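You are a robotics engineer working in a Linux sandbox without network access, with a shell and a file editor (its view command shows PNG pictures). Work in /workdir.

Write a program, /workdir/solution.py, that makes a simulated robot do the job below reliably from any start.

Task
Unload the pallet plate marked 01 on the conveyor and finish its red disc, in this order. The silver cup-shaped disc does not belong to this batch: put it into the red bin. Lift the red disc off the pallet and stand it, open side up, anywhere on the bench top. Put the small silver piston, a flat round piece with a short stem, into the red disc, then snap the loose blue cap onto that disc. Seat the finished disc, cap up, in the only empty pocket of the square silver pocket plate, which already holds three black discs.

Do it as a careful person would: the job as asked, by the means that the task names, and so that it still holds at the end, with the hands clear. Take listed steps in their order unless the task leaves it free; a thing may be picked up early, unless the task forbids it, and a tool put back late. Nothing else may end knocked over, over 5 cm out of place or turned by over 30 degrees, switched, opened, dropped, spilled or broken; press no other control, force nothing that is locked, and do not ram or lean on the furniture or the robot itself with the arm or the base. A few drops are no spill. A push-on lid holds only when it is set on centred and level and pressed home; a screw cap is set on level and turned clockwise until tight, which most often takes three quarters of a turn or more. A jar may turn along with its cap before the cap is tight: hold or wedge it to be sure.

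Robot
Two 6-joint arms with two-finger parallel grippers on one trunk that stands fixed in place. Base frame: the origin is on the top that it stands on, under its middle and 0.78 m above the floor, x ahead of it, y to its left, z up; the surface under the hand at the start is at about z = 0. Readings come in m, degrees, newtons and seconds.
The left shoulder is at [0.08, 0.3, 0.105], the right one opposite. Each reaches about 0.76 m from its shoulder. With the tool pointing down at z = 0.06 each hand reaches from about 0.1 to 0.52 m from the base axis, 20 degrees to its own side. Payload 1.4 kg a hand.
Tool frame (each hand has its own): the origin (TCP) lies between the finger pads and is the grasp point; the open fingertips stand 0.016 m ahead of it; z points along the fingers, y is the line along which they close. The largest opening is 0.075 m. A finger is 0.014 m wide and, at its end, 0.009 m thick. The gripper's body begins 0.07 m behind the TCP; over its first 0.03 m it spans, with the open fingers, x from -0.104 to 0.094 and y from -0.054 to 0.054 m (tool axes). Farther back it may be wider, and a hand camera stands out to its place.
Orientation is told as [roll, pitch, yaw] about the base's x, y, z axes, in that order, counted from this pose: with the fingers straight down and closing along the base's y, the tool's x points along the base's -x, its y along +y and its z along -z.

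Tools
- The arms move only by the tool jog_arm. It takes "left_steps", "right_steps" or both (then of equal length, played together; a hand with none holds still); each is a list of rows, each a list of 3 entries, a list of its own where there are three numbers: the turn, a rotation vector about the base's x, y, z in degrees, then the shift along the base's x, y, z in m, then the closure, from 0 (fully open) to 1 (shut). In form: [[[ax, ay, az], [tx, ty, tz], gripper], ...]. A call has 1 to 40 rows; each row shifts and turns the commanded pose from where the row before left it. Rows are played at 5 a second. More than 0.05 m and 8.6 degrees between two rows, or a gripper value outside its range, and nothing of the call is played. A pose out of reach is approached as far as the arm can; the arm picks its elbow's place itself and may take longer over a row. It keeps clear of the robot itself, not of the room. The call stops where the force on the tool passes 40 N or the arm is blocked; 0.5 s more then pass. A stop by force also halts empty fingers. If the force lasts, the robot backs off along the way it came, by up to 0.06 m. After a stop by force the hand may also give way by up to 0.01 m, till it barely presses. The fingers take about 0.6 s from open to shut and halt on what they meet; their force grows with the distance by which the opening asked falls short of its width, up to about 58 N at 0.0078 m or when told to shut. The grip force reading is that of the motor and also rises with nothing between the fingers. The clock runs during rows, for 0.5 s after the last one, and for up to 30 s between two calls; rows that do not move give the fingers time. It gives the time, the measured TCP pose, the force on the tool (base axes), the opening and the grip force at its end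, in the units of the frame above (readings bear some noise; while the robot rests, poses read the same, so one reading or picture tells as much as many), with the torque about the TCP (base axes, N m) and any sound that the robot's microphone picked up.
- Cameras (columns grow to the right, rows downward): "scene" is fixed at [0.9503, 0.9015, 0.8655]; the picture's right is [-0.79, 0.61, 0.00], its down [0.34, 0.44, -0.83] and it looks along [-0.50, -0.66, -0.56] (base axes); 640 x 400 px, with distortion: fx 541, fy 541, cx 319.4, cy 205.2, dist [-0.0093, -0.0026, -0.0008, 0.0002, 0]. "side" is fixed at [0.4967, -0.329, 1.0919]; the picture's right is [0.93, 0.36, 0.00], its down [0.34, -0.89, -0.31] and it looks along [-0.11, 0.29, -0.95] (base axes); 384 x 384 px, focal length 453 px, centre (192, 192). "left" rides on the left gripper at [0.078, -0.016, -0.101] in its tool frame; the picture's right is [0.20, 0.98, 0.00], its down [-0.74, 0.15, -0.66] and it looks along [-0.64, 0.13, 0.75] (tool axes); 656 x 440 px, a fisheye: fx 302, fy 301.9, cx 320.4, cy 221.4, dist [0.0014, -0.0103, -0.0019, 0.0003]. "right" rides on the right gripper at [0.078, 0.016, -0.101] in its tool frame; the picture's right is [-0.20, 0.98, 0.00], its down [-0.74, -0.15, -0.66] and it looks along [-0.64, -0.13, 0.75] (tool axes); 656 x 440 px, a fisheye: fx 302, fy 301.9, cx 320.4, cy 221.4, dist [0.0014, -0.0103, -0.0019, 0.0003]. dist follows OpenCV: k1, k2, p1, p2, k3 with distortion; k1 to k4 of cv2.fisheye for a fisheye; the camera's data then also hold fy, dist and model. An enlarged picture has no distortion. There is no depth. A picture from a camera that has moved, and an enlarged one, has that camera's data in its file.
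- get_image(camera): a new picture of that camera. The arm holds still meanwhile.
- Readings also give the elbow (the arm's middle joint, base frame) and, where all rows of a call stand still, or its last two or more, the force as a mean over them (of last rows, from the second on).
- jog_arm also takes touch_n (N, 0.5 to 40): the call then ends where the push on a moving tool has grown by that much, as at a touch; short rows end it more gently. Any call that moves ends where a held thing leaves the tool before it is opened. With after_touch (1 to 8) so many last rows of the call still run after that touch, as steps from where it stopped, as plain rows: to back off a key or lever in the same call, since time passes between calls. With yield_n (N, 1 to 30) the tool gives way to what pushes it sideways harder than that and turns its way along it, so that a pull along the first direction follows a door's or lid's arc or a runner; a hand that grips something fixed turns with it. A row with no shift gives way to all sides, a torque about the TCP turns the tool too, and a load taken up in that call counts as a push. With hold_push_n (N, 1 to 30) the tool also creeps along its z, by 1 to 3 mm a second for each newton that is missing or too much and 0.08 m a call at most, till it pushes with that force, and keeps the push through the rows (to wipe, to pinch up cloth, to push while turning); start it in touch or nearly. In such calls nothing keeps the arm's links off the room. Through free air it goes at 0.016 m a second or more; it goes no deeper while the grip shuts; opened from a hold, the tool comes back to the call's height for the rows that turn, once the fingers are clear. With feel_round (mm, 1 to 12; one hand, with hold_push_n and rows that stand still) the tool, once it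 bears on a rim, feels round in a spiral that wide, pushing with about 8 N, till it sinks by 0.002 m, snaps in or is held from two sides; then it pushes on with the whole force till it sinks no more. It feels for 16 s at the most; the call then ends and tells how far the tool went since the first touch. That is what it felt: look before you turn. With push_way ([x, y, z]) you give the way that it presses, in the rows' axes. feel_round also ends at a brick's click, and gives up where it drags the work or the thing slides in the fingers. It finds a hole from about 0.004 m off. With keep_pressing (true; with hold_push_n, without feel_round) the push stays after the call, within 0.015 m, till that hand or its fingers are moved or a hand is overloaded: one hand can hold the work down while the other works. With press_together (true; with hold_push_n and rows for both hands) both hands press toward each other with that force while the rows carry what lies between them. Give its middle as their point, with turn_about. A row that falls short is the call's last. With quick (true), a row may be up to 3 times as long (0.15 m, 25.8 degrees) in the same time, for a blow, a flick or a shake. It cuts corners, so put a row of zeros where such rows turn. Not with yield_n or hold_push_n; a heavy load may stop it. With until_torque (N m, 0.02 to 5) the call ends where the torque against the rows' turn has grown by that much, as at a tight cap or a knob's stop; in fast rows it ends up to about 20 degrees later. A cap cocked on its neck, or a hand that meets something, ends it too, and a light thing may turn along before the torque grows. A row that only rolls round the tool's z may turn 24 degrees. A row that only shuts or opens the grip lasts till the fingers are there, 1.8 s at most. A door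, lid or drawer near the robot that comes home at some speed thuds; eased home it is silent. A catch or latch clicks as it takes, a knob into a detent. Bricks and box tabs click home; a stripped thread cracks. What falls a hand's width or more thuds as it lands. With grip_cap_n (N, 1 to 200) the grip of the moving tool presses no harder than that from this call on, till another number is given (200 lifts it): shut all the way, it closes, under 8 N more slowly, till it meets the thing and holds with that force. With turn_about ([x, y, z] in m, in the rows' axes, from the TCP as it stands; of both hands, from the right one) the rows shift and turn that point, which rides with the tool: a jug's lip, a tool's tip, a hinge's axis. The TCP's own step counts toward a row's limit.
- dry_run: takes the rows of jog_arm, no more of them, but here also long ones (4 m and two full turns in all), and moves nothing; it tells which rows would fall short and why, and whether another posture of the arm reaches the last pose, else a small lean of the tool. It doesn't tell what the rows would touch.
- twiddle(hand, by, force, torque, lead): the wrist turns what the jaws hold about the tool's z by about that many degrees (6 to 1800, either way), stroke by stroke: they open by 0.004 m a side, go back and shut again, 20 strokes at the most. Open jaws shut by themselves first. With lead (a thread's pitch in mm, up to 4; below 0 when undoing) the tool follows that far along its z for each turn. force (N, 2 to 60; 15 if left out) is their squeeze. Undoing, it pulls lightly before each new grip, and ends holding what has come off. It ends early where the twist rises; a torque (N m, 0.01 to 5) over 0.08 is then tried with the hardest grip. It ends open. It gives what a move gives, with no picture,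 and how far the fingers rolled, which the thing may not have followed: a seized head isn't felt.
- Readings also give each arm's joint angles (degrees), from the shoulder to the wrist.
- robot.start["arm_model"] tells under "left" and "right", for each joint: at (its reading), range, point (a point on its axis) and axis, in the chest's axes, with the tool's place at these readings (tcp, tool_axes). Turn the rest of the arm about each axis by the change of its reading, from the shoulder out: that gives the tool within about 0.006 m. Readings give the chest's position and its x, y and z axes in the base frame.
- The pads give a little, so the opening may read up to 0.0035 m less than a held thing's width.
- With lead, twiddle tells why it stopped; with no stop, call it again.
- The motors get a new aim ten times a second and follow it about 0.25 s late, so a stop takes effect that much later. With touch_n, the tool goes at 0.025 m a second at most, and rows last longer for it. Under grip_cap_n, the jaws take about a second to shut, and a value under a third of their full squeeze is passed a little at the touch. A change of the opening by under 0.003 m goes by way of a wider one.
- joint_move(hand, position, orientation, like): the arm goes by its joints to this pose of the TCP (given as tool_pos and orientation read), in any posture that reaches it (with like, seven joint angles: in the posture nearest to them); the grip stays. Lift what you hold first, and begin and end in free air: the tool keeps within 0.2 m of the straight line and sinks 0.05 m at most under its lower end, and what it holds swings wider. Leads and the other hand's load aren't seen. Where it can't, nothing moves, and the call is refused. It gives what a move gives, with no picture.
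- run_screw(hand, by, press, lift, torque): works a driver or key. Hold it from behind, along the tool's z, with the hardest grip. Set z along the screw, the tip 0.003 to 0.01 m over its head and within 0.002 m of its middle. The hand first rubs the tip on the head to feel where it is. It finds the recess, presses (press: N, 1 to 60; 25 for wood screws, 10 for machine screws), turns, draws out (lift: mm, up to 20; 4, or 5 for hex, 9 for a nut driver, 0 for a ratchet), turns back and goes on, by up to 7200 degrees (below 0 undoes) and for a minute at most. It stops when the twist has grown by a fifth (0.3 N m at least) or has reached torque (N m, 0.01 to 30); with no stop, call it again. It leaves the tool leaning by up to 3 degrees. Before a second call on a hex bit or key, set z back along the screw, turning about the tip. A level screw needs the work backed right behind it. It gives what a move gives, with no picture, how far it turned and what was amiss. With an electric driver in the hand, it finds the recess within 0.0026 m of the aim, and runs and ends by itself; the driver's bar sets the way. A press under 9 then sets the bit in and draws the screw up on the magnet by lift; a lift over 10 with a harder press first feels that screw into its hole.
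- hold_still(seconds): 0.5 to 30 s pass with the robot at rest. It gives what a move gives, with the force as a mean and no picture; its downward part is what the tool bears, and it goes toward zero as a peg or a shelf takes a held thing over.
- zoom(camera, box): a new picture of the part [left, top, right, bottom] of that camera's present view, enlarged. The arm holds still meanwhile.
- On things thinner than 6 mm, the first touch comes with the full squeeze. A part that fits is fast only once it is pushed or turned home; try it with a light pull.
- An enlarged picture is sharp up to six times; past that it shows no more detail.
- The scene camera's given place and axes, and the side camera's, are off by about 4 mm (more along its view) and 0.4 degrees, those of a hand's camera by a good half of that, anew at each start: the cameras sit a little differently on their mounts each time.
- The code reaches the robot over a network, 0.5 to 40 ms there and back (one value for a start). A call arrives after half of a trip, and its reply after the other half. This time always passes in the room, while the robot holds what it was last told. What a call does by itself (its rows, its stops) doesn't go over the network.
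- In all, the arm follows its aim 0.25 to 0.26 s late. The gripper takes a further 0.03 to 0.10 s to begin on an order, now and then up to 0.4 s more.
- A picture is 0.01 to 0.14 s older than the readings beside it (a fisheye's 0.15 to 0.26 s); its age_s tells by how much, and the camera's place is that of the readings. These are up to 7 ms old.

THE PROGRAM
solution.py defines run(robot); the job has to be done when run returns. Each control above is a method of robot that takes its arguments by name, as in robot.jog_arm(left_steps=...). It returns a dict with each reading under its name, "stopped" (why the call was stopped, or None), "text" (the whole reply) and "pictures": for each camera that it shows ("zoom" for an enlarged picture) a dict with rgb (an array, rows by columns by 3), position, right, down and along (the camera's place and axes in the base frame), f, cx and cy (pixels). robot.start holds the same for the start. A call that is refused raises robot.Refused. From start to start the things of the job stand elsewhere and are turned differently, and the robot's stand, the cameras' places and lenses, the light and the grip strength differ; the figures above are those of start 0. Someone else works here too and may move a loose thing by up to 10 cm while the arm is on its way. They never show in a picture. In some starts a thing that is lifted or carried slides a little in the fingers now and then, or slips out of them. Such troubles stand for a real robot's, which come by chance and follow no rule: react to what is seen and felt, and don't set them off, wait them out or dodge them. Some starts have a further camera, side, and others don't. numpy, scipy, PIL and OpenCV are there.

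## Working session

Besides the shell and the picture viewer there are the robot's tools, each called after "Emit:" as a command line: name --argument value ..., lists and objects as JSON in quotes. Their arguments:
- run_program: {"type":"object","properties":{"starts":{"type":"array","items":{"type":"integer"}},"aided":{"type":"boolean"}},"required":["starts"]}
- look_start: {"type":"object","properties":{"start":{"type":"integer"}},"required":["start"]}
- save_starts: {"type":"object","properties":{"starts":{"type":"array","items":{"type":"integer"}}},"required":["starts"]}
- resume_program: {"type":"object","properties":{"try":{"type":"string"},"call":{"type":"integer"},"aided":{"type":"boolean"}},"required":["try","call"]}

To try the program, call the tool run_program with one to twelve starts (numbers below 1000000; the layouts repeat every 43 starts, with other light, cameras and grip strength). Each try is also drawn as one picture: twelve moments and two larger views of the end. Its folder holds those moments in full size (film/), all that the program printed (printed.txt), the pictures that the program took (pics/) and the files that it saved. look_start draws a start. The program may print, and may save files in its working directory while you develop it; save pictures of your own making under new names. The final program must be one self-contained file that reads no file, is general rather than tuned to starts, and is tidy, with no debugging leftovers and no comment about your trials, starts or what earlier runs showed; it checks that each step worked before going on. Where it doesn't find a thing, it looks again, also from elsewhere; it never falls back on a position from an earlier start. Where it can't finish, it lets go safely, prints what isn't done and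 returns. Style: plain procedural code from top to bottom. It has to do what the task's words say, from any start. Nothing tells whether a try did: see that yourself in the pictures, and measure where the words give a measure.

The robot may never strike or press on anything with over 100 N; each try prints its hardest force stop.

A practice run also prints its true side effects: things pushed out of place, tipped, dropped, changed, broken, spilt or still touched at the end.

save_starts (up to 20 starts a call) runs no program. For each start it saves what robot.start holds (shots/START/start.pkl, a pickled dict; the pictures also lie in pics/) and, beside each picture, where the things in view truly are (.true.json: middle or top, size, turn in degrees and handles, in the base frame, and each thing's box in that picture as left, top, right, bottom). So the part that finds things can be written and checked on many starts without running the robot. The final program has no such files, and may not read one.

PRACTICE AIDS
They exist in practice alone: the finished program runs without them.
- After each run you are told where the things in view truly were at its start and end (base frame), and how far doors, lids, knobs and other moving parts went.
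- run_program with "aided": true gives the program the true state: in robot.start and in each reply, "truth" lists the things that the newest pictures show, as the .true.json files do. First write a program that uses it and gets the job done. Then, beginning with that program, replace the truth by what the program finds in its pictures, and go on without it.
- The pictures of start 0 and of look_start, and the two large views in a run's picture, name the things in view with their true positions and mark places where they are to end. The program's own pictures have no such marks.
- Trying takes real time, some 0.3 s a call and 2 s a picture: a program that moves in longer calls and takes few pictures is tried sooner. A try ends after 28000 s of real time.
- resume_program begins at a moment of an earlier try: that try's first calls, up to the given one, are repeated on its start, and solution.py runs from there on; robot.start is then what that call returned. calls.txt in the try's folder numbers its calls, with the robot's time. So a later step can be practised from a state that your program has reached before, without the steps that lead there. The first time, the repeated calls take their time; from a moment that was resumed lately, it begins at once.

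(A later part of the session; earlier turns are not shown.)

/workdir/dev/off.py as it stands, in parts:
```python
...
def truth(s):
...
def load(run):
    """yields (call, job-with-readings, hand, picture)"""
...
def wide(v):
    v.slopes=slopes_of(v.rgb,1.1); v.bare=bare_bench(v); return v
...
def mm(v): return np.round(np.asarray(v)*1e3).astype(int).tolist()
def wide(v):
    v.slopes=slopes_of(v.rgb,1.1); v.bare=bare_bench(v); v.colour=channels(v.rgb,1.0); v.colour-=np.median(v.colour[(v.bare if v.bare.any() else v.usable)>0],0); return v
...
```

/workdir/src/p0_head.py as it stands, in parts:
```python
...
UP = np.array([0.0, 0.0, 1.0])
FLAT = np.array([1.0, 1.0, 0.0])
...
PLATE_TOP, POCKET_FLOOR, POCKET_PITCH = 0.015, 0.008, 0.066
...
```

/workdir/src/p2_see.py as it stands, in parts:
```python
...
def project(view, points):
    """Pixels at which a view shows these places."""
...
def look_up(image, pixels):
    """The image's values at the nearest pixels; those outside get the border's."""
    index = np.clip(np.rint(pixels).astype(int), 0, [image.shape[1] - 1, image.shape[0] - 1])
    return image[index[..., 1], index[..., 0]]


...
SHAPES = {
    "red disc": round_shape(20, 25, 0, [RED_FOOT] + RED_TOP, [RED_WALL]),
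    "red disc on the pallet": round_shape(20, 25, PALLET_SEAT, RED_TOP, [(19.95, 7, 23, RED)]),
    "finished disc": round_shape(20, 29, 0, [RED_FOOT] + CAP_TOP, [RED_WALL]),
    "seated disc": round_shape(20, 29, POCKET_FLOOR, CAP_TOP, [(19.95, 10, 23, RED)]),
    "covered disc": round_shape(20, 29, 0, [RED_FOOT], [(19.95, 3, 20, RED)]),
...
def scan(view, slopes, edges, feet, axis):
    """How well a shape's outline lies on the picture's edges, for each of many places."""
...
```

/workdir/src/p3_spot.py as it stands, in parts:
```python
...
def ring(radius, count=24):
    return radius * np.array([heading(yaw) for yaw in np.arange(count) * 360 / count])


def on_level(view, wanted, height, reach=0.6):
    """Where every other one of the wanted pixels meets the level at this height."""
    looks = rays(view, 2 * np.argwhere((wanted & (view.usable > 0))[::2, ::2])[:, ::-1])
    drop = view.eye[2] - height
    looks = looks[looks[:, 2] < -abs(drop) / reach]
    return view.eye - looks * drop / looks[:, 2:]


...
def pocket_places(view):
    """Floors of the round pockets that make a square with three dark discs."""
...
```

```bash
cd /workdir; cat src/p7_*.py src/p9_*.py src/dbg.py
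```

```text
# -------------------------------------------------------------------- steps

def discard_silver_disc(job):
    """put the silver disc into the red bin"""
    if not job.pallet and not find_pallet(job) or "bin" not in job.places and not search(job, ["bin"]):
        return False
    hands = [hand for hand in HANDS if apart(job.places["bin"], arm_base(job, hand)) < 0.55] or HANDS
    name = "silver disc on the pallet" if "silver disc on the pallet" in job.places else "silver disc"
    plan = find(job, name, DISC_GRIP, hands)
    if not plan or not take(job, plan, name, DISC_GRIP):
        return False
    hand = plan.hand
    plan = find(job, "bin", DISC_GRIP, [hand], tilts=range(plan.tilt - 20, plan.tilt + 21, 5))
    if not plan or not holding(job):
        return False
    axes = plan.axes[0]
    for _ in range(3):
        middle = job.places["bin"]
        travel(job, hand, hover_over(middle, axes), axes)
        move(job, hand, tcp_over(middle, axes, 0.07), axes, step=0.015)
        if confirm(job, wide_view(job, hand), "bin", middle) and apart(job.places["bin"], middle) < 0.02:
            break
    else:
        return False
    if not holding(job):
        return False
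    lower(job, hand, 0.046, force=6, step=0.004, clear=0.035)
    release(job, 0.004)
    back_out(job, hand)
    return True


def stand_red_disc(job):
    """stand the red disc on the bench"""
    name = "red disc on the pallet" if "red disc on the pallet" in job.places else "red disc"
    return onto_bench(job, name, ["piston", "cap", "pocket"])


def sunk(job):
    """How far the held part's foot is below the red disc's rim."""
    return job.places["red disc"][2] + 0.025 - held_pose(job)[0][2]


def tip_piston_in(job, axis):
    """Dip the piston's near edge into the bore, draw it against the near wall and level it about that edge.

    The edge is kept at one depth throughout: leaning on the rim would swing the piston in the fingers.
    """
    hand, rim = job.held.hand, job.places["red disc"] + 0.025 * UP
    ahead = facing(pose(job, hand)[1])
    side = np.cross(UP, ahead)
    if not carry_to(job, rim + 0.006 * ahead + 0.007 * UP, axis, 0.0008):
        say('BUMP', 'hook')
        return
    for count, (turn, draw) in enumerate(LEVELLING):
        foot, axis = held_pose(job)
        edge = foot - 0.0145 * np.cross(side, axis)
        down = np.clip(0.8 * (edge[2] - rim[2] + 0.0042), -0.002, 0.002 if count else 0.005)
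        play(job, {hand: [(np.radians(turn) * side, -MM * draw * ahead - down * UP)]}, turn_about=(edge - pose(job, hand)[0]).tolist())
    say('levelled', held_pose(job)[0] - rim, lean(held_pose(job)[1]))
    if sunk(job) < 0.008:
        lower(job, hand, 0.009 - sunk(job))
    job.places["red disc"] += (held_pose(job)[0] - rim) * FLAT


def leave_bore(job, hand):
    """Let the piston slide down. Open fingers would wedge in the bore, so they leave it shut, once nothing is between them."""
    job.held = None
    squeeze(job, hand, 0.012)
    for _ in range(4):
        squeeze(job, hand, 0)
        say('opened', opening(job, hand))
        if opening(job, hand) < 0.0015:
            break
        squeeze(job, hand, 0.012)
        raise_by(job, hand, 0.004, step=0.002)
    raise_by(job, hand, 0.028)
    back_out(job, hand)


def piston_inside(job):
    """Whether the last close view of the red disc shows its far wall red down to where a grey floor begins."""
    view, foot = job.close, job.places["red disc"]
    rim = max(redness(view, foot, [17.5], [25], range(0, 360, 20)), redness(view, foot, [20], [8, 12], range(140, 221, 20)))
    wall = redness(view, foot, [15], range(14, 18), range(-30, 31, 10))
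    floor = redness(view, foot, [9, 10, 11], [11], [-80, -70, -60, -50, 50, 60, 70, 80])
    say('inside', rim, wall, floor)
    tru('piston', 'disc')
    return floor < 0.45 * rim < wall


def inspect_red_disc(job):
    return find(job, "red disc", PISTON_GRIP, tilts=SMALL_TILTS)


def insert_piston(job):
    """put the piston into the red disc"""
    if "piston" not in job.places or "red disc" not in job.places:
        if not inspect_red_disc(job):
            return False
        if piston_inside(job):
            return True
    if not fetch(job, "piston", PISTON_GRIP, "red disc", MIDDLE_TILTS) or not bring(job, "red disc"):
        return False
    hand, axis = job.held.hand, tipped_axis(job)
    for _ in range(5):
        if not line_up(job, "red disc", 0.048 * UP, 0.002, looks=1, axis=axis):
            return False
        tip_piston_in(job, axis)
        if not holding(job):
            return False
        say("tip_piston_in", 'sunk', sunk(job) * 1e3)
        tru('piston', 'disc')
        if sunk(job) > 0.0058:
            leave_bore(job, hand)
            return inspect_red_disc(job) and piston_inside(job)
        raise_by(job, hand, 0.012, step=0.002)
    return False


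def set_cap_on(job):
    """Lay the loose cap on the red disc, centred and level, with a first light push."""
    if not fetch(job, "cap", CAP_GRIP, "red disc", SMALL_TILTS) or not bring(job, "red disc"):
        return False
    if not piston_inside(job):
        job.done.remove(insert_piston)
        return False
    job.places["covered disc"] = job.places["red disc"]
    if not line_up(job, "covered disc", 0.04 * UP, 0.002, looks=1):
        return False
    line_up(job, "covered disc", 0.028 * UP, 0.0006)
    if not holding(job):
        return False
    hand = job.held.hand
    job.snapped = False
    lower(job, hand, 0.012, clear=0.002)
    press(job, hand, 8)
    say('cap sunk', sunk(job) * 1e3, job.snapped)
    tru('piston', 'cap')
    release(job)
    del job.places["red disc"]
    return True


def centre_cap(job, hand, axes):
    """Cap and disc are equally wide, so a light pinch of both from two sides brings the cap to the middle."""
    for twist in (-40, 40):
        turned = rotation(np.radians(twist) * UP) @ axes
        set_opening(job, hand, DISC_GRIP.opening)
        settle(job, hand, tcp_over(job.places["covered disc"], turned, 0.04), turned, 0.002)
        lower(job, hand, 0.025, force=8, step=0.004, clear=0.02)
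        squeeze(job, hand, 0, grip_cap_n=10)
        squeeze(job, hand, DISC_GRIP.opening)
        raise_by(job, hand, 0.035)
        measure(job, hand, "covered disc", job.places["covered disc"])


def press_cap_home(job, hand, axes, force):
    """Push on the middle of the cap with shut fingers."""
    set_opening(job, hand, 0)
    settle(job, hand, tcp_over(job.places["covered disc"] + 0.004 * facing(axes), axes, 0.037), axes, 0.0015)
    lower(job, hand, 0.014, clear=0.004)
    press(job, hand, force)
    say('pressed', job.snapped)
    tru('piston', 'cap')
    raise_by(job, hand, 0.003, step=0.001)
    raise_by(job, hand, 0.03)


def snap_cap(job):
    """snap the loose cap onto the red disc"""
    if "covered disc" not in job.places and "red disc" not in job.places and not search(job, ["covered disc"]):
        return False
    if "red disc" in job.places:
        if not set_cap_on(job):
            return False
        hand = job.busy
        axes = pose(job, hand)[1]
    else:
        plan = find(job, "covered disc", DISC_GRIP, tilts=SMALL_TILTS)
        if not plan:
            return False
        hand, axes = plan.hand, plan.axes[0]
    for force in (15, 20, 30):
        if job.snapped or measure(job, hand, "covered disc", job.places["covered disc"]) is None:
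            break
        view, foot = job.close, job.places["covered disc"]
        if redness(view, foot, [17.5], [25], range(-90, 91, 20)) > 0.5 * redness(view, foot, [20], [8, 12], range(140, 221, 20)):
            job.places["red disc"] = job.places.pop("covered disc")
            return False
        if force > 15 or locate(view, "finished disc", foot, reach=3, depth=0.03).fit < 0.8:
            say('centre cap')
            centre_cap(job, hand, axes)
        press_cap_home(job, hand, axes, force)
    done = job.snapped and measure(job, hand, "finished disc", job.places["covered disc"]) is not None
    tru('piston', 'disc', 'cap')
    back_out(job, hand)
    return done


def tip_disc_in(job, axis):
    """Dip the disc's near edge into the pocket, draw it against the near wall, and slide it down that wall."""
    hand, floor = job.held.hand, job.places["pocket"]
    ahead = facing(pose(job, hand)[1])
    goal = floor + 0.0045 * ahead + 0.015 * UP
    if not carry_to(job, goal, axis):
        # The pallet overhangs the deepest pockets: go down short of it, then in as far as it lets the hand.
        say('BUMP overhang')
        shift(job, hand, -0.008 * ahead, step=0.002)
        carry_to(job, goal - 0.011 * ahead + 0.002 * UP, axis)
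        if not carry_to(job, goal, axis):
            shift(job, hand, -0.002 * ahead, step=0.001)
    beyond = np.clip((held_pose(job)[0] - floor) @ ahead, 0, 0.0045)
    lower(job, hand, 0.011, clear=0.004)
    shift(job, hand, -(beyond + 0.006) * ahead + 0.0005 * UP, step=0.001)
    shift(job, hand, 0.0005 * ahead - 0.01 * UP, step=0.001, touch_n=9)
    shift(job, hand, -0.004 * ahead, step=0.001)
    say('in pocket', held_pose(job)[0] - floor, beyond * 1e3)


def seat_disc(job):
    """seat the finished disc in the empty pocket"""
    if "finished disc" not in job.places and not onto_bench(job, "finished disc", ["pocket"]):
        return False
    if not find(job, "pocket", DISC_GRIP) or not fetch(job, "finished disc", FINISHED_GRIP, "pocket") or not bring(job, "pocket"):
        return False
    hand, axis = job.held.hand, tipped_axis(job)
    if not line_up(job, "pocket", 0.037 * axis, 0.003, axis=axis):
        return False
    tip_disc_in(job, axis)
    (pos, axes), floor = pose(job, hand), job.places["pocket"]
    if not holding(job) or held_pose(job)[0][2] > floor[2] + 0.011:
        shun(job, hand, floor, axes)
        return False
    release(job, 0.004)
    seated = measure(job, hand, "seated disc", floor, reach=8) is not None
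    back_out(job, hand)
    seated = seated or measure(job, hand, "seated disc", floor, reach=8) is not None
    tru('piston', 'disc', 'cap')
    if not seated and job.failures.count(seat_disc) < TRIES - 1:
        set_opening(job, hand, FINISHED_GRIP.opening)
        if settle(job, hand, pos + 0.035 * UP, axes, 0.002) and settle(job, hand, pos + 0.003 * UP, axes, 0.002):
            shut_on(job, hand, "finished disc", floor + 0.005 * UP, FINISHED_GRIP, tilt_of(axes))
        raise_by(job, hand, 0.035)
    return seated


def new_job(robot):
    start = robot.start
    job = SimpleNamespace(
        robot=robot, readings=dict(start), arms=start["arm_model"], chest=np.array(start["chest position"]),
        offset={}, doubt={}, calibrations=dict.fromkeys(HANDS, 0), closure={}, mount={}, camera_shift={}, shift_votes={}, lens={},
        views=[], places={}, tipped={}, held=None, pallet=None, done=[], failures=[], shunned=[], close=None, busy=None, snapped=False)
    for hand in HANDS:
        job.offset[hand], job.doubt[hand], job.closure[hand] = np.zeros(7), np.diag(OFFSET_SPREAD ** 2), 0.0
        pos, axes = read_pose(start, hand)
        eye, facing = camera_pose(start["pictures"][hand])
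        job.mount[hand] = (eye - pos) @ axes, axes.T @ facing
        job.camera_shift[hand], job.shift_votes[hand] = STILL, np.zeros(len(CAMERA_SHIFTS))
        job.lens[hand] = make_view(job, hand, start["pictures"][hand])
    return job


def free_hands(job):
    """Set down what is still held, and lift both hands clear."""
    if holding(job):
        put_down(job, ["red disc"])
    if holding(job):
        lower(job, job.held.hand, held_pose(job)[0][2] + 0.01, step=0.004)
        release(job)
    for hand in HANDS:
        back_out(job, hand)


def run(robot):
    job = new_job(robot)
    search(job, ["red disc on the pallet", "bin", "pocket", "cap", "piston"], least=2)
    steps = [discard_silver_disc, stand_red_disc, insert_piston, snap_cap, seat_disc]
    while len(job.done) < len(steps):
        step = next(step for step in steps if step not in job.done)
        say('=====', step.__name__)
        if step(job):
            job.done.append(step)
            continue
        free_hands(job)
        job.failures.append(step)
        if job.failures.count(step) == TRIES:
            break
    for hand in HANDS:
        park(job, hand)
    for step in steps:
        if step not in job.done:
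            print("Not done:", step.__doc__)


# ---- dev only
import pickle as _pk, time as _time
class _Log:
    def __init__(s,robot): s.r=robot; s.L=[('start',{},_strip(robot.start))]; s.Refused=robot.Refused; s.start=robot.start; s.truth={}; s.note(robot.start)
    def note(s,r):
        for t in r.get('truth') or []:
            s.truth.setdefault(t['name'],[]).append((len(s.L)-1,t))
    def __getattr__(s,n):
        def f(**k):
            t0=_time.time(); r=getattr(s.r,n)(**k); s.L.append((n,k,dict(_strip(r),real=_time.time()-t0))); s.note(r)
            ex=[l for l in (r.get('text') or '').split('\n') if l and not l.startswith(('left_','right_','chest','time_s','left joints','right joints'))] if n not in('zoom','get_image') else []
            ex=[l for l in ex if not l.startswith('stops so far')]
            if ex and "every row is in reach" not in ex[0]: say('      #',' | '.join(ex)[:260])
            return r
        return f
def _strip(r):
    r=dict(r)
    if r.get('pictures'): r['pictures']={c:{k:v for k,v in p.items() if k!='rgb'} for c,p in r['pictures'].items()}
    return r
_RB=[None]; _EX=[]
def say(*a):
    a=[np.round(x*1e3,1).tolist() if isinstance(x,np.ndarray) else round(float(x),3) if isinstance(x,(float,np.floating)) else x for x in a]
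    print(len(_RB[0].L)-1 if _RB[0] else 0,*a,file=open('out.txt','a'))
def keep(tag,**k): _EX.append((len(_RB[0].L)-1,tag,k))
_run=run
def run(robot):
    rb=_RB[0]=_Log(robot); t=_time.time(); c=_time.process_time()
    try: _run(rb)
    finally:
        say('real',_time.time()-t,'cpu',_time.process_time()-c); _pk.dump((rb.L,_EX),open('log.pkl','wb'))
def _near(name,foot):
    key={'finished':'disc','tipped':'disc','covered':'disc','seated':'disc','red':'disc','silver':'disc','pocket':'silver plate second pocket'}.get(name.split()[0],name); best=None
    L=_RB[0].truth.get(key,[]); L=[t for c,t in L if c==L[-1][0]]
    for t in L:
        p=np.array(t.get('centre',t.get('top')))*1.0
        if 'foot_top_z' in t: p[2]=t['foot_top_z'][0]
        if best is None or np.linalg.norm(p-foot)<np.linalg.norm(best[0]-foot): best=(p,t.get('tilt'))
    return best
def show(view,tag,s,guess,name=None):
    name=name or tag; b=_near(name,s.foot); name=tag if tag in SHAPES else name
    say('   fit',view.hand[0],tag,s.fit,s.foot,'ax',np.degrees(s.axis[:2]).round(1).tolist(),'d',s.foot-guess,*(['err',np.round((s.foot-b[0])*1e3).astype(int).tolist(),b[1]] if b else []))
    keep('fit',name=name,label=tag,fit=s.fit,px=outline(view,SHAPES[name].edges,s.foot,s.axis)[0],guess=(guess-view.eye)@view.axes,foot=(s.foot-view.eye)@view.axes,axis=s.axis@view.axes,up=UP@view.axes,usable=np.packbits(view.usable))
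def tru(*names):
    r=_RB[0].L[-1][2].get('truth') or []
    say('   TRUE',[(t['name'],t['centre'],t['tilt']) for t in r if t['name'] in names and t['centre'][2]<.1 and not(t['name']=='disc' and t['size'][2]<.024)])
```

```bash
cd /workdir; head -40 runs/043_start57/out.txt; python dev/ov.py 043_start57 7-8 2 1.0; cat dev/x14.py | head -60; cat dev/off.py
```

```text
2 confirm left red disc on the pallet None [(0.97, [515.0, 108.0, 148.0])]
3    fit l red disc on the pallet 0.943 [517.6, 107.6, 146.5] ax [-0.1, 1.9] d [2.5, -0.4, -1.1] err [4, -3, -2] 0
3      -> [517.3, 116.6, 148.3] offset [0.0, -0.0, 0.0, -0.2, 1.5, 1.1, -0.2]
3 confirm left bin None [(0.87, [265.0, -339.0, 0.0])]
3 confirm left pocket None []
3 confirm left cap None []
3 confirm left piston None [(0.9, [213.0, 173.0, 0.0]), (0.63, [197.0, -183.0, 0.0]), (0.51, [82.0, -214.0, 0.0])]
4    fit l piston 0.917 [212.4, 173.7, -2.5] ax [-0.2, -0.1] d [-0.2, 0.9, -2.5] err [-1, 2, -3] 0
4      -> [211.7, 173.8, -0.6] offset [0.0, -0.0, 0.0, -0.2, 1.5, 1.1, -0.2]
5 confirm right pocket None []
5 confirm right cap None []
7 confirm left pocket None [(0.57, [350.0, 768.0, 8.0]), (0.52, [677.0, 94.0, 8.0]), (0.51, [667.0, 430.0, 8.0])]
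8    fit l pocket 0.979 [344.6, 752.2, 16.4] ax [0.8, 0.4] d [-5.8, -16.3, 8.4] err [48, 761, 8] None
8    empty [-0.1, 0.01, 0.07]
8      -> [347.0, 759.2, 12.6] offset [0.0, -0.0, 0.0, -0.2, 1.5, 1.1, -0.2]
8 confirm left cap None []
9 confirm right cap None [(0.55, [347.0, -18.0, 23.0])]
10    fit r cap 1.0 [349.5, -14.2, 20.3] ax [4.0, 0.6] d [2.8, 3.7, -2.4] err [-13, -5, -7] 0
12 confirm left cap None []
13 confirm right cap None [(0.72, [356.0, -28.0, 14.0])]
14    fit r cap 1.0 [357.2, -26.9, 13.6] ax [3.1, 2.5] d [1.0, 1.6, -0.1] err [157, 175, 14] 0
15       # right hand out of reach, approached as far as the arm can: row 3 (row 3: joint 4 at its end (1 is at the shoulder); short by 0.009 m and 5.0 degrees)
16 confirm left cap None []
17 confirm right cap None [(0.31, [400.0, -7.0, -34.0]), (0.05, [210.0, -223.0, -48.0])]
18    fit r cap 0.996 [356.4, -26.3, 15.5] ax [3.6, 2.1] d [-43.6, -19.6, 49.9] err [-7, -17, -11] 0
19    fit r cap 1.0 [191.0, -219.5, 4.7] ax [3.4, 0.6] d [-19.4, 3.7, 52.4] err [-9, -18, 5] 0
19      -> [212.3, -211.1, 1.3] offset [0.0, 0.2, 0.0, 0.3, -2.8, 2.1, -0.1]
19 ===== discard_silver_disc
21 plan left 30 [0] 0.189 0.099 
23 confirm left red disc on the pallet [517.3, 116.6, 148.3] [(0.98, [517.0, 114.0, 148.0])]
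24    fit l red disc on the pallet 0.977 [516.5, 115.4, 148.5] ax [0.3, 0.1] d [-0.6, 1.2, 0.5] err [2, 4, 0] 0
24      -> [517.4, 115.2, 149.0] offset [0.0, -0.0, 0.0, -0.2, 1.3, 1.1, -0.4]
25 plan left 30 [0] 0.189 0.099 
25 confirm left silver disc on the pallet None [(0.52, [519.0, -13.0, 149.0]), (0.32, [628.0, 171.0, 149.0]), (0.31, [641.0, 121.0, 149.0])]
26    fit l silver disc on the pallet 0.918 [515.3, -7.9, 151.4] ax [0.3, 0.0] d [-4.1, 5.0, 2.4] err [1, 7, 2] 0
26      -> [516.4, -7.7, 149.8] offset [0.0, 0.1, 0.0, -0.1, 1.1, 1.2, -0.5]
28 plan right 40 [0] 0.258 0.108 
30 confirm right red disc on the pallet [517.4, 115.2, 149.0] [(0.82, [527.0, 101.0, 142.0])]
31    fit r red disc on the pallet 0.989 [528.7, 103.2, 141.7] ax [0.3, 0.9] d [1.5, 2.6, 0.1] err [15, -8, -7] 0
31      -> [529.6, 105.3, 148.4] offset [0.0, -0.2, 0.0, 0.3, -3.1, 1.9, 0.5]
2

def run(robot):
    job = new_job(robot)
    search(job, ["red disc on the pallet", "pocket"], least=2)
    find_pallet(job)
    for hand, tw in (("right", -30), ("left", 30)):
        yaw = bearing(job.places["pocket"] - arm_base(job, hand)) + tw
        set_opening(job, hand, 0.039)
        sight(job, hand, "red disc on the pallet", None)
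        sight(job, hand, "pocket", tool_axes(yaw, 45))
        P = job.places["pocket"]; axes = tool_axes(yaw, 57); ahead = facing(axes); off = axes @ np.array([.014, 0, .030])
        say('pallet rel', job.pallet.origin - P, job.places["red disc on the pallet"] - P)
        def rel(): 
            p, a = pose(job, hand); d = p + a @ np.array([.014, 0, .030]) - P
            return np.array([d @ ahead, d @ np.cross(UP, ahead), d[2]])
        for h in (0.05, 0.04, 0.03, 0.02, 0.012):
            ok = settle(job, hand, P - 0.015 * ahead + h * UP - off, axes)
            r = move(job, hand, P + 0.015 * ahead + h * UP - off, axes, step=0.002, touch_n=6)
            say('FWD', hand, h * 1e3, ok, bool(r['stopped']), rel(), job.readings[hand + '_joint angles'])
            if h == 0.04:
                p = robot.get_image(camera='scene')['pictures']['scene']
                q = np.array([0.535, -0.027, 0.11]) - p['position']
                u = p['cx'] + p['f'] * (q @ p['right']) / (q @ p['along']); v = p['cy'] + p['f'] * (q @ p['down']) / (q @ p['along'])
                robot.zoom(camera='scene', box=[int(u - 55), int(v - 45), int(u + 55), int(v + 45)])
                robot.get_image(camera=hand)
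            settle(job, hand, P - 0.015 * ahead + h * UP - off, axes)
        for x in (-0.006, -0.002, 0.002):
            settle(job, hand, P - 0.015 * ahead + 0.05 * UP - off, axes)
            ok = settle(job, hand, P + x * ahead + 0.05 * UP - off, axes)
            r = move(job, hand, P + x * ahead + 0.012 * UP - off, axes, step=0.002, touch_n=6)
            say('DOWN', hand, x * 1e3, ok, bool(r['stopped']), rel())
            shift(job, hand, -0.012 * ahead)
        back_out(job, hand)
import pickle,glob,json,os,time,sys
for _f in sorted(glob.glob('/workdir/src/p*.py')): exec(compile(open(_f).read(),_f,'exec'))
def say(*a): pass
def keep(*a,**k): pass
def truth(s):
    T={}
    for f in glob.glob(f'/workdir/shots/{s%43}/pics/*.true.json'):
        for t in json.load(open(f))['things']:
            p=np.array(t.get('centre',t.get('top'))); n=t['name']
            if n=='piston': T['piston']=p*FLAT
            if 'second pocket' in n: T['pocket']=p; T['cap']=p*FLAT+[-.097,-.193,0]
            if n=='rejects bin': T['bin']=p*FLAT; T['binyaw']=t['yaw']
            if n=='disc' and p[2]>.1: T.setdefault('d',[]).append(p*FLAT+.149*UP)
    d=sorted(T.pop('d'),key=lambda p:p[1]); T['silver']=d[0]; T['red']=d[-1]
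    return T
def load(run):
    """yields (call, job-with-readings, hand, picture)"""
    L=pickle.load(open(run+'/log.pkl','rb')); L,EX=L if isinstance(L,tuple) else (L,[]); files=sorted(glob.glob(run+'/pics/*.png')); st=dict(L[0][2]); st['pictures']=dict(st['pictures'])
    if 'arm_model' not in st: st=pickle.load(open(f"/workdir/shots/{int(run.split('start')[1])%43}/start.pkl",'rb'))
    else:
        for c in HANDS: st['pictures'][c]=dict(st['pictures'][c],rgb=cv2.imread(run+f'/pics/000_{c}.png')[:,:,::-1])
    job=new_job(SimpleNamespace(start=st)); files=[f for f in files if not os.path.basename(f).startswith('000_')]; out=[]; i=0
    for n,(name,k,r) in enumerate(L):
        if n==0: continue
        job.readings.update({a:b for a,b in r.items() if a.startswith(('left','right'))})
        if name in('get_image','zoom'):
            f=files[i]; i+=1
            if k['camera'] in HANDS:
                pic=dict(list(r['pictures'].values())[0],rgb=cv2.imread(f)[:,:,::-1].copy())
                v=make_view(job,k['camera'],pic); v.call=n; v.file=f; v.truth=r.get('truth'); out.append(v)
    return job,out,L,EX
def wide(v):
    v.slopes=slopes_of(v.rgb,1.1); v.bare=bare_bench(v); return v
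def tile(ims,cols,out,sc=1):
    ims=[cv2.resize(i,None,fx=sc,fy=sc,interpolation=cv2.INTER_AREA) if sc!=1 else i for i in ims]
    H=max(i.shape[0] for i in ims);W=max(i.shape[1] for i in ims)
    ims=[cv2.copyMakeBorder(i,0,H-i.shape[0],0,W-i.shape[1],0) for i in ims]
    while len(ims)%cols: ims.append(np.zeros_like(ims[0]))
    cv2.imwrite('/workdir/tmp/'+out,np.vstack([np.hstack(ims[i:i+cols]) for i in range(0,len(ims),cols)]))
def mm(v): return np.round(np.asarray(v)*1e3).astype(int).tolist()
def wide(v):
    v.slopes=slopes_of(v.rgb,1.1); v.bare=bare_bench(v); v.colour=channels(v.rgb,1.0); v.colour-=np.median(v.colour[(v.bare if v.bare.any() else v.usable)>0],0); return v
def show(*a,**k): pass
def tru(*a): pass
```

View /workdir/tmp/a.png

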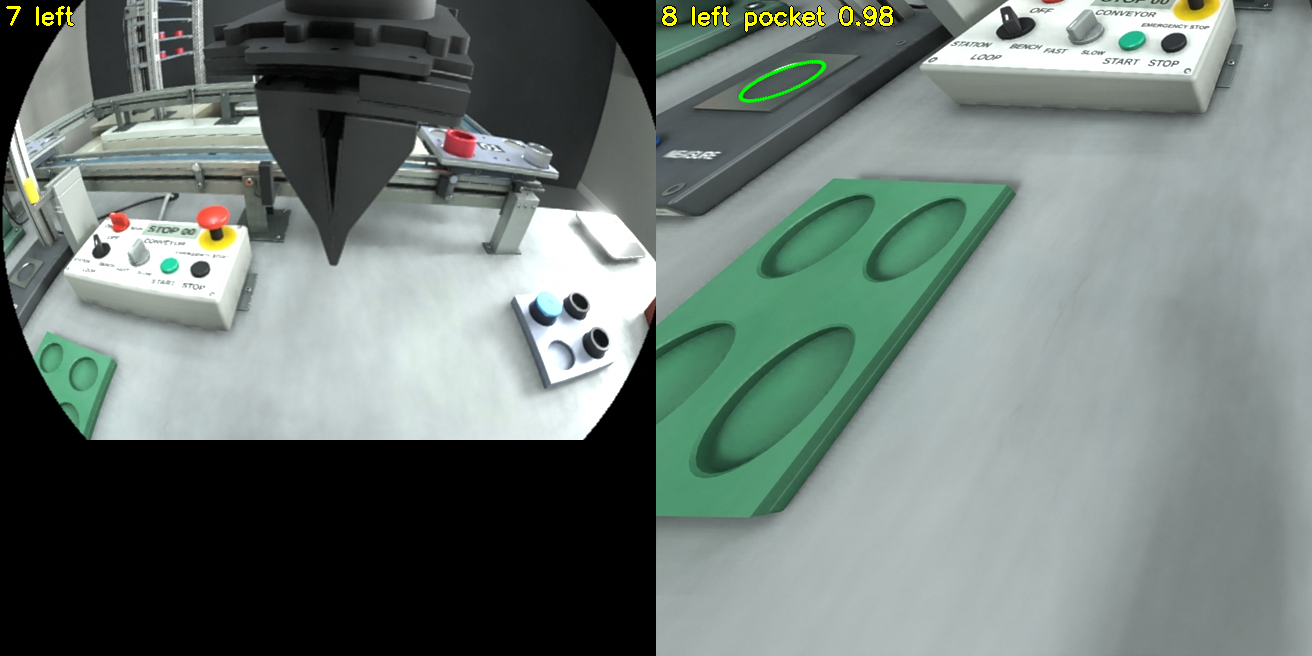

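```bash
cd /workdir; cat > tmp/t1.py <<'E'
exec(open('dev/off.py').read())
R={}
for s in range(43):
    try: T=truth(s)
    except Exception as e: print(s,e); continue
    for k in ('piston','pocket','cap','bin','red'):
        if k in T: R.setdefault(k,[]).append(T[k])
for k,v in R.items(): print(k,len(v),mm(np.min(v,0)),mm(np.max(v,0)))
job,V,L,EX=load('runs/043_start57')
v=[v for v in V if v.call==7][0]; wide(v)
P=np.array([0.297,-0.009,0.008])
print(project(v,P), [ (round(s,2),mm(p)) for s,p in pocket_places(v)])
view=v
dark = cv2.blur(((view.colour[..., 0] < -0.9) | (view.colour[..., 2] - view.colour[..., 1] > 0.7)).astype(np.float32), (11, 11))
cv2.imwrite('tmp/a.png',np.hstack([v.rgb[...,::-1],np.dstack([dark*255,v.bare*100,v.usable*60]).astype(np.uint8)]))
rims = on_level(view, (dark < 0.3) & (np.abs(view.colour[..., 1]) < 0.25) & (ndimage.minimum_filter(view.bare, 45) == 0), PLATE_TOP)
beside = look_up(dark, project(view, rims[:, None] + ring(POCKET_PITCH) + 0.012 * UP))
opposite = look_up(dark, project(view, rims[:, None] + ring(POCKET_PITCH * 2 ** 0.5) + 0.012 * UP))
square = np.minimum(opposite, np.minimum(np.roll(beside, 3, 1), np.roll(beside, -3, 1))).max(1)
px=project(view,rims); n=np.linalg.norm(px-[561,355],axis=1)<10
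print(n.sum(), square[n].max(), beside.mean(1)[n].min(), mm(rims[n].mean(0)))
floors = rims[n] * FLAT + POCKET_FLOOR * UP
print((scan(view, view.slopes, SHAPES["pocket"].edges[::4], floors, UP)+.2*square[n]).max())
E
python tmp/t1.py
```

```text
piston 43 [116, -58, 0] [458, 392, 0]
pocket 43 [213, -227, 8] [544, 205, 8]
cap 43 [116, -420, 0] [447, 12, 0]
bin 43 [186, -616, 0] [567, -79, 0]
red 43 [514, -239, 149] [564, 161, 149]
[98.57523464 74.55806738] [(np.float64(0.53), [353, 740, 8]), (np.float64(0.5), [682, 422, 8]), (np.float64(0.5), [294, 1, 8])]Traceback (most recent call last):
  File "/workdir/tmp/t1.py", line 21, in <module>
    print(n.sum(), square[n].max(), beside.mean(1)[n].min(), mm(rims[n].mean(0)))
                   ~~~~~~~~~~~~~^^
    return umr_maximum(a, axis, None, out, keepdims, initial, where)
ValueError: zero-size array to reduction operation maximum which has no identity
```

View /workdir/tmp/a.png

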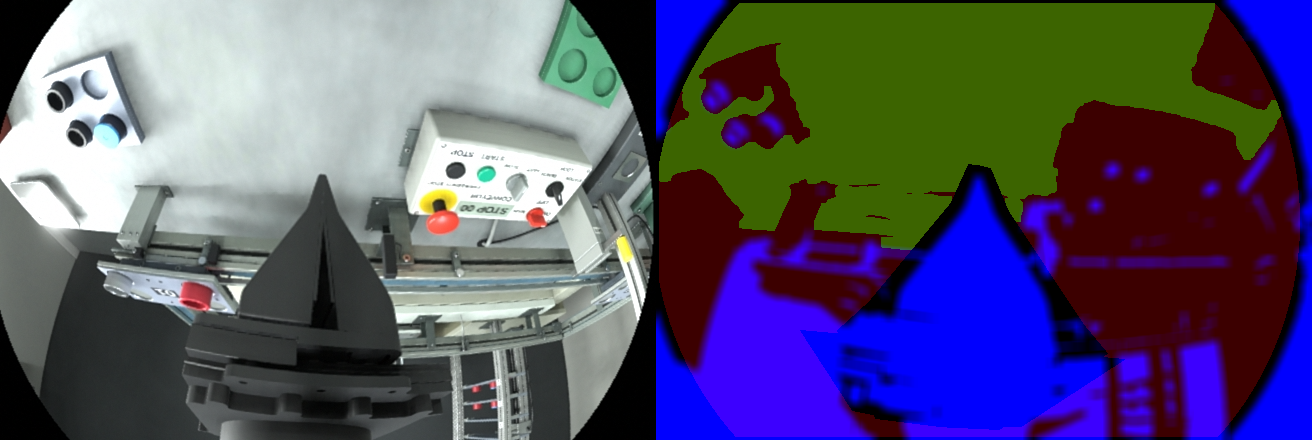

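```bash
cd /workdir; grep -n "seat_disc" runs/043_start132/out.txt; awk '/===== seat_disc/{f=1} f' runs/043_start132/out.txt | grep -v "confirm\|      ->" | cut -c1-200 | head -90; cat dev/calls.py
```

```text
176:224 ===== seat_disc
214:283 ===== seat_disc
274:366 ===== seat_disc
224 ===== seat_disc
225 plan right 55 [-30] 2.234 1.994 
228    fit r pocket 1.0 [536.8, -34.3, 11.0] ax [0.3, -0.1] d [-2.7, 1.7, 3.0] err [-7, -7, 3] None
228    empty [-0.08, -0.0, 0.0]
229 plan right 55 [-30] 1.8 1.56 
231 plan right 45 [0, -30] 1.417 0.076 
234    fit r finished disc 1.0 [277.8, 14.9, 0.3] ax [0.1, 0.2] d [6.2, 8.0, -5.7] err [-8, 0, 0] 0
236 plan right 45 [0, -30] 1.417 0.077 
239    fit r finished disc 1.0 [278.1, 13.3, 0.9] ax [-0.0, -0.1] d [0.5, -1.5, 0.8] err [-8, -2, 1] 0
243 gripped finished disc 0.039 [13.1, -0.0, 29.0]
246 plan right 45 [-30] 1.341 1.161 
249    fit r pocket 1.0 [537.0, -34.2, 9.9] ax [-0.0, 0.1] d [-2.1, 0.9, 1.9] err [-7, -7, 2] None
249    empty [-0.09, -0.0, 0.0]
251    fit r held finished disc 0.947 [527.5, -34.0, 46.0] ax [-12.4, 1.0] d [-0.8, -0.2, 0.4] err [-6, -5, 7] 11
251    fit r pocket 0.926 [535.1, -32.1, 10.2] ax [0.8, 0.0] d [-3.5, 2.3, 1.3] err [-9, -5, 2] None
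251    empty [-0.16, -0.0, 0.01]
251 line up [-9.4, -2.2, 35.9] lean 12.434
252       # stopped in row 3 (right hand): the force on the tool changed by as much as was asked; the commanded pose now lies on the row's line, as far along as the tool got
252 BUMP overhang
265       # stopped in row 1 (right hand): the force on the tool changed by as much as was asked; the commanded pose now lies on the row's line, as far along as the tool got
266       # stopped in row 7 (right hand): the force on the tool changed by as much as was asked; the commanded pose now lies on the row's line, as far along as the tool got
267       # stopped in row 7 (right hand): the force on the tool changed by as much as was asked; the commanded pose now lies on the row's line, as far along as the tool got
270 in pocket [-5.1, -1.3, 11.1] 4.5
272 spot [276.0, -88.0, 0.0]
275 spot [236.0, -48.0, 0.0]
277    fit r held finished disc 1.0 [214.8, -78.9, 74.1] ax [-0.0, -0.0] d [0.5, 0.7, -0.2] err [-7, -1, -2] 1
279       # stopped in row 20 (right hand): the force on the tool changed by as much as was asked; the commanded pose now lies on the row's line, as far along as the tool got
279 set down [239.3, -43.0, -0.5]
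282    fit r finished disc 1.0 [239.5, -42.9, -0.8] ax [0.0, 0.1] d [3.5, 5.1, -0.8] err [-9, -1, -1] 0
283 ===== seat_disc
285 plan left 55 [30] 1.393 1.153 
288    fit l pocket 1.0 [553.6, -25.2, 7.8] ax [0.9, -0.4] d [17.2, 0.6, -0.2] err [10, 2, 0] None
288    empty [-0.11, -0.0, 0.01]
289 plan left 55 [30] 3.631 3.391 
291 plan left 40 [15, 30] 3.783 0.122 
294    fit l finished disc 0.993 [258.1, -44.9, 2.0] ax [0.8, -0.3] d [5.1, -3.2, -4.9] err [10, -3, 2] 0
296 plan left 40 [0, 30] 3.74 0.079 
297 plan left 15 [0] 0.079 0.079 
300    fit l finished disc 0.978 [257.7, -42.5, -0.3] ax [0.7, -0.2] d [0.9, -0.4, -5.8] err [10, 0, 0] 0
301 plan left 15 [0] 0.079 0.079 
304    fit l finished disc 0.978 [257.9, -42.9, 0.0] ax [0.5, -0.2] d [-1.1, -0.1, 0.0] err [10, -1, 0] 0
307 gripped finished disc 0.039 [6.6, 0.0, 29.6]
310 spot [244.0, 56.0, 0.0]
313 spot [248.0, 52.0, 0.0]
315    fit l held finished disc 1.0 [245.9, 55.0, 76.1] ax [0.9, -0.0] d [-0.4, 0.2, 0.1] err [11, 0, -1] 0
317       # stopped in row 16 (left hand): the force on the tool changed by as much as was asked; the commanded pose now lies on the row's line, as far along as the tool got
317 set down [247.8, 50.0, -0.5]
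320    fit l finished disc 0.971 [248.9, 50.3, -0.3] ax [0.3, -0.3] d [0.9, -1.7, -0.3] err [10, -2, 0] 0
323 plan left 40 [0, 30] 3.723 0.063 
326    fit l finished disc 0.993 [250.7, 49.6, 1.6] ax [-0.1, -0.4] d [4.1, -3.2, -4.5] err [12, -2, 2] 0
328 plan left 40 [0, 30] 3.723 0.063 
331    fit l finished disc 1.0 [249.5, 50.8, 0.2] ax [-0.0, -0.1] d [-0.3, 0.5, -0.2] err [10, -1, 0] 0
334 gripped finished disc 0.039 [15.8, -0.0, 26.9]
337 plan left 40 [30] 3.661 3.511 
340    fit l pocket 0.947 [554.9, -23.4, 9.5] ax [-0.4, -0.3] d [1.4, 1.8, 1.6] err [11, 4, 1] None
340    empty [-0.13, -0.0, 0.0]
342    fit l held finished disc 0.821 [548.4, -20.6, 47.1] ax [-12.8, 0.0] d [-1.1, -0.1, -0.0] err [13, 3, 5] 12
342    fit l pocket 0.947 [554.0, -23.2, 8.5] ax [0.3, -0.3] d [-2.0, 0.1, -0.1] err [10, 4, 1] None
342    empty [-0.25, -0.0, 0.0]
342 line up [-7.0, 2.5, 38.8] lean 12.921
343       # stopped in row 2 (left hand): the force on the tool changed by as much as was asked; the commanded pose now lies on the row's line, as far along as the tool got
343 BUMP overhang
345       # stopped in row 3 (left hand): the force on the tool changed by as much as was asked; the commanded pose now lies on the row's line, as far along as the tool got
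346       # stopped in row 2 (left hand): the force on the tool changed by as much as was asked; the commanded pose now lies on the row's line, as far along as the tool got
348       # stopped in row 8 (left hand): the force on the tool changed by as much as was asked; the commanded pose now lies on the row's line, as far along as the tool got
349       # stopped in row 7 (left hand): the force on the tool changed by as much as was asked; the commanded pose now lies on the row's line, as far along as the tool got
350       # stopped in row 13 (left hand): the force on the tool changed by as much as was asked; the commanded pose now lies on the row's line, as far along as the tool got
353 in pocket [-24.9, 1.1, 18.1] 0.0
355 spot [276.0, -4.0, 0.0]
358 spot [276.0, -4.0, 0.0]
360    fit l held finished disc 1.0 [258.0, 22.0, 74.7] ax [-0.6, 0.6] d [0.3, -0.2, -0.2] err [11, -2, 1] 0
362       # stopped in row 18 (left hand): the force on the tool changed by as much as was asked; the commanded pose now lies on the row's line, as far along as the tool got
362 set down [279.1, -9.3, 0.6]
365    fit l finished disc 1.0 [279.9, -9.7, 0.9] ax [-0.1, 0.0] d [3.9, -5.7, 0.9] err [11, -2, 1] 0
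366 ===== seat_disc
368 plan right 55 [-30] 4.125 3.885 
371    fit r pocket 1.0 [537.2, -33.9, 10.9] ax [0.2, -0.1] d [-1.2, -0.4, 2.9] err [-7, -7, 3] None
371    empty [0.0, -0.0, 0.01]
372 plan right 55 [-30] 2.74 2.5 
374 plan right 45 [0, -30] 2.403 0.073 
377    fit r finished disc 1.0 [261.9, -8.6, -0.6] ax [0.1, 0.3] d [5.0, 7.2, -5.0] err [-7, -1, -1] 0
379 plan right 45 [0, -30] 2.401 0.071 
380 plan right 15 [0] 0.071 0.071 
383    fit r finished disc 0.978 [261.7, -8.6, -1.7] ax [0.1, 0.2] d [2.0, 2.6, -7.6] err [-7, -1, -2] 0
384 plan right 15 [0] 0.071 0.071 
387    fit r finished disc 0.986 [261.2, -10.3, -0.2] ax [0.2, 0.2] d [-0.4, -1.4, 0.3] err [-8, -2, 0] 0
393 gripped finished disc 0.039 [5.3, 0.0, 30.5]
396 spot [240.0, -108.0, 0.0]
399 spot [196.0, -8.0, 0.0]
401    fit r held finished disc 1.0 [195.4, -8.2, 73.6] ax [0.3, -0.2] d [0.0, -0.1, -0.1] err [-8, 0, 0] 0
import sys,pickle,glob,numpy as np
L,EX=pickle.load(open(sorted(glob.glob('/workdir/runs/'+sys.argv[1]+'*'))[0]+'/log.pkl','rb'))
a,b=map(int,sys.argv[2].split('-'))
for c in range(a,b+1):
    n,k,r=L[c]
    if n!='jog_arm': print(c,n); continue
    for h in ('left','right'):
        if h+'_steps' in k:
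            S=k[h+'_steps']; print(c,h[0],len(S),'by',(np.sum([s[1] for s in S],0)*1e3).round(1).tolist(),'turn %.0f'%np.linalg.norm(np.sum([s[0] for s in S],0)),'g%.1f'%(75*(1-S[-1][2])),{x:y for x,y in k.items() if 'steps' not in x and x!='turn_about'},(np.array(r[h+'_tool_pos'])*1e3).round(1).tolist(),r[h+'_orientation'],'F',r[h+'_force'],'w%.1f'%(1e3*r[h+'_gripper_width']),r[h+'_finger_force'],(r['stopped'] or '')[:18])
```

```bash
cd /workdir; python dev/calls.py 043_start132 250-270; python dev/calls.py 043_start132 342-353;  awk '/===== seat_disc/{f=1} f' runs/043_start132/out.txt | grep -v "confirm\|      ->" | cut -c1-200 | tail -22; for s in 175 218; do awk '/===== seat_disc/{f=1} f' runs/043_start$s/out.txt | grep "plan\|BUMP\|in pocket\|line up" | cut -c1-150; done
```

```text
250 r 5 by [20.8, -0.9, -33.0] turn 12 g0.0 {'touch_n': 14} [518.8, -22.4, 81.0] [6.9, -58.1, -6.7] F [0.9, -0.2, 1.1] w39.0 24.2 
251 zoom
252 r 4 by [14.2, 2.1, -21.0] turn 0 g0.0 {'touch_n': 14} [525.7, -22.7, 74.8] [6.3, -59.3, -7.2] F [2.2, 3.0, 1.2] w39.0 24.3 stopped in row 3 (
253 r 6 by [-8.0, 0.1, 0.0] turn 0 g0.0 {} [517.9, -22.1, 71.7] [5.6, -58.6, -6.1] F [3.7, 2.6, -0.8] w39.0 23.6 
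254 r 3 by [4.1, 2.0, -9.7] turn 1 g0.0 {'touch_n': 14} [520.2, -20.4, 64.3] [7.7, -57.5, -7.3] F [-1.3, -0.2, 1.4] w39.0 23.5 
255 r 2 by [1.2, 0.2, -1.5] turn 0 g0.0 {'touch_n': 14} [520.7, -20.5, 62.1] [7.5, -57.4, -7.2] F [-3.2, -2.5, 0.1] w39.0 24.1 
256 r 2 by [0.9, 0.2, -0.1] turn 0 g0.0 {'touch_n': 14} [521.8, -19.3, 63.2] [8.3, -57.9, -7.8] F [-0.1, 0.1, 0.7] w39.0 24.4 
257 r 2 by [0.1, -0.6, -0.7] turn 0 g0.0 {'touch_n': 14} [522.4, -19.2, 62.6] [8.2, -57.7, -8.0] F [-3.4, -2.8, -0.7] w39.0 23.9 
258 r 2 by [-0.3, -0.6, -0.3] turn 0 g0.0 {'touch_n': 14} [522.3, -19.3, 62.3] [8.1, -57.7, -7.9] F [-0.1, 0.4, 0.7] w39.0 24.1 
259 r 3 by [10.8, -1.3, -2.1] turn 0 g0.0 {'touch_n': 14} [531.6, -22.4, 60.8] [7.6, -58.0, -8.5] F [-10.3, -3.3, 1.6] w39.0 23.9 
260 r 2 by [1.0, 1.2, -0.5] turn 1 g0.0 {'touch_n': 14} [532.9, -22.3, 61.6] [7.4, -58.2, -8.3] F [-13.0, -0.8, 2.9] w39.0 23.7 
261 r 2 by [0.1, 1.1, -1.0] turn 1 g0.0 {'touch_n': 14} [533.7, -22.2, 61.7] [7.5, -58.3, -8.5] F [-10.7, -0.3, 3.9] w39.0 24.0 
262 r 2 by [-0.4, 1.0, -1.1] turn 1 g0.0 {'touch_n': 14} [533.5, -22.1, 61.1] [7.5, -58.5, -8.4] F [-7.7, -0.3, 3.3] w39.0 24.6 
263 r 2 by [-0.2, 1.0, -0.7] turn 1 g0.0 {'touch_n': 14} [533.3, -21.9, 61.0] [7.6, -58.2, -8.4] F [-13.5, -3.1, 3.1] w39.0 24.7 
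264 r 2 by [-0.1, 0.9, -0.6] turn 1 g0.0 {'touch_n': 14} [533.7, -21.7, 61.3] [7.6, -58.2, -8.4] F [-19.8, 0.6, 7.8] w39.0 24.2 
265 r 13 by [0.1, 0.1, -11.1] turn 0 g0.0 {'touch_n': 6} [532.7, -21.8, 62.1] [7.1, -58.4, -8.4] F [-3.3, 0.9, 1.5] w39.0 24.0 stopped in row 1 (
266 r 13 by [1.1, 0.2, -11.9] turn 1 g0.0 {'touch_n': 8} [533.9, -21.3, 62.0] [7.4, -58.8, -8.8] F [-5.2, 0.2, -0.3] w39.0 23.6 stopped in row 7 (
267 r 13 by [-0.1, -0.3, -11.8] turn 1 g0.0 {'touch_n': 10} [534.6, -21.2, 62.6] [7.9, -59.1, -9.2] F [-4.1, 1.0, -0.1] w39.2 24.4 stopped in row 7 (
268 r 12 by [-10.5, 0.1, 0.5] turn 0 g0.0 {} [522.9, -23.2, 58.9] [6.9, -57.6, -7.5] F [3.5, 2.8, -1.5] w39.0 23.6 
269 r 12 by [0.5, -0.0, -10.0] turn 0 g0.0 {'touch_n': 9} [523.6, -22.1, 55.0] [8.0, -58.1, -8.4] F [-1.2, -0.7, 3.4] w39.0 24.6 
270 r 6 by [-4.0, 0.1, 0.0] turn 0 g0.0 {} [522.9, -21.5, 55.8] [8.8, -58.9, -9.3] F [5.0, 1.2, 2.2] w39.0 23.9 
342 zoom
343 l 4 by [12.0, -2.4, -23.5] turn 1 g0.0 {'touch_n': 14} [531.8, -20.8, 73.2] [0.7, -50.6, -3.4] F [0.3, -4.1, 2.3] w38.7 24.1 stopped in row 2 (
344 l 5 by [-8.0, 0.3, 0.0] turn 0 g0.0 {} [524.0, -20.4, 69.8] [1.1, -50.2, -4.4] F [3.5, -3.0, -0.9] w38.7 24.0 
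345 l 4 by [8.6, -1.7, -18.6] turn 1 g0.0 {'touch_n': 14} [525.5, -20.1, 67.1] [0.7, -49.7, -3.9] F [-4.1, 1.1, 1.3] w38.7 24.0 stopped in row 3 (
346 l 4 by [18.1, -2.3, -17.9] turn 1 g0.0 {'touch_n': 14} [524.2, -20.3, 67.3] [1.4, -48.7, -4.3] F [-7.5, 3.8, 0.7] w38.7 24.4 stopped in row 2 (
347 l 3 by [-2.0, 0.1, 0.0] turn 0 g0.0 {} [524.2, -20.8, 67.5] [1.2, -49.0, -4.1] F [-0.4, -0.6, 3.1] w38.7 23.7 
348 l 13 by [0.0, -0.0, -11.0] turn 0 g0.0 {'touch_n': 6} [524.6, -22.0, 67.5] [0.6, -49.6, -3.4] F [-2.7, 1.5, -0.2] w38.7 24.4 stopped in row 8 (
349 l 13 by [-0.4, 1.2, -11.0] turn 1 g0.0 {'touch_n': 8} [523.9, -21.5, 67.7] [1.0, -49.2, -3.9] F [-5.1, 3.9, -1.3] w38.7 24.3 stopped in row 7 (
350 l 13 by [0.3, 0.7, -11.2] turn 0 g0.0 {'touch_n': 10} [525.5, -22.8, 66.7] [0.4, -50.0, -3.4] F [-4.4, 0.9, 2.0] w38.7 23.8 stopped in row 13 
351 l 8 by [-6.0, 0.2, 0.5] turn 0 g0.0 {} [519.9, -22.8, 63.3] [0.9, -49.6, -4.0] F [2.4, -2.4, -1.7] w38.7 24.0 
352 l 12 by [0.5, -0.0, -10.0] turn 0 g0.0 {'touch_n': 9} [518.2, -20.9, 56.2] [1.1, -49.4, -4.2] F [-0.7, 0.3, 1.0] w38.7 24.0 
353 l 5 by [-4.0, 0.1, 0.0] turn 0 g0.0 {} [514.3, -21.5, 52.4] [1.3, -49.0, -4.5] F [3.8, -2.9, 0.3] w38.7 23.9 
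412    fit r finished disc 1.0 [197.6, -6.5, 1.5] ax [-0.0, -0.2] d [5.3, 9.7, -6.4] err [-6, 1, 2] 0
414 plan right 45 [0, -30] 2.395 0.065 
417    fit r finished disc 1.0 [194.9, -7.9, -0.1] ax [-0.2, -0.5] d [-2.1, -0.1, -0.3] err [-9, 0, 0] 0
420 gripped finished disc 0.039 [13.2, 0.0, 29.5]
423 plan right 45 [-30] 2.33 2.15 
426    fit r pocket 0.989 [536.8, -34.5, 11.6] ax [-0.1, 0.0] d [-4.6, 0.6, 3.6] err [-7, -7, 4] None
426    empty [-0.12, -0.0, 0.01]
428    fit r held finished disc 0.953 [528.8, -35.3, 45.1] ax [-12.8, 0.5] d [-1.5, -0.1, 0.9] err [-5, -6, 9] 12
428    fit r pocket 0.863 [532.4, -33.6, 13.0] ax [1.0, 0.3] d [-7.4, 1.2, 3.3] err [-12, -7, 5] None
428    empty [-0.23, -0.0, 0.01]
428 line up [-7.5, -1.5, 32.9] lean 12.814
429       # stopped in row 2 (right hand): the force on the tool changed by as much as was asked; the commanded pose now lies on the row's line, as far along as the tool got
429 BUMP overhang
434       # stopped in row 3 (right hand): the force on the tool changed by as much as was asked; the commanded pose now lies on the row's line, as far along as the tool got
436       # stopped in row 13 (right hand): the force on the tool changed by as much as was asked; the commanded pose now lies on the row's line, as far along as the tool got
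437       # stopped in row 8 (right hand): the force on the tool changed by as much as was asked; the commanded pose now lies on the row's line, as far along as the tool got
438       # stopped in row 10 (right hand): the force on the tool changed by as much as was asked; the commanded pose now lies on the row's line, as far along as the tool got
441 in pocket [-3.3, -0.4, 10.5] 0.0
444    fit r seated disc 0.822 [537.5, -31.6, 13.0] ax [-1.1, 0.1] d [0.9, 2.5, 1.2] err [-8, -6, 5] 0
444    seated -0.012 0.736 2.046 1.119
445    TRUE [('disc', [0.562, -0.339, 0.016], 0), ('disc', [0.545, -0.026, 0.021], 0), ('piston', [0.546, -0.026, 0.021], 0), ('cap', [0.545, -0.026, 0.033], 0), ('cap', [0.61, -0.027, 0.031], 0)]
446 real 874.279 cpu 120.543
232 plan right 55 [-45] 1.354 1.114 
237 plan right 55 [-30] 1.469 1.229 
239 plan right 45 [0, -30] 1.252 0.078 
244 plan right 45 [0, -30] 1.252 0.078 
254 plan right 45 [-30] 1.174 0.994 
259 line up [-5.8, -0.4, 36.0] lean 12.746
260 BUMP overhang
272 in pocket [-2.2, 1.4, 6.7] 4.308
224 plan right 55 [-30] 1.283 1.043 
230 plan right 55 [-30] 1.406 1.166 
233 plan left 45 [0, 30] 1.104 0.073 
238 plan left 45 [0, 30] 1.106 0.074 
248 plan left 45 [30] 1.032 0.852 
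253 line up [-8.3, -2.1, 37.5] lean 12.848
261 in pocket [-0.0, -3.0, 3.0] 4.5
```

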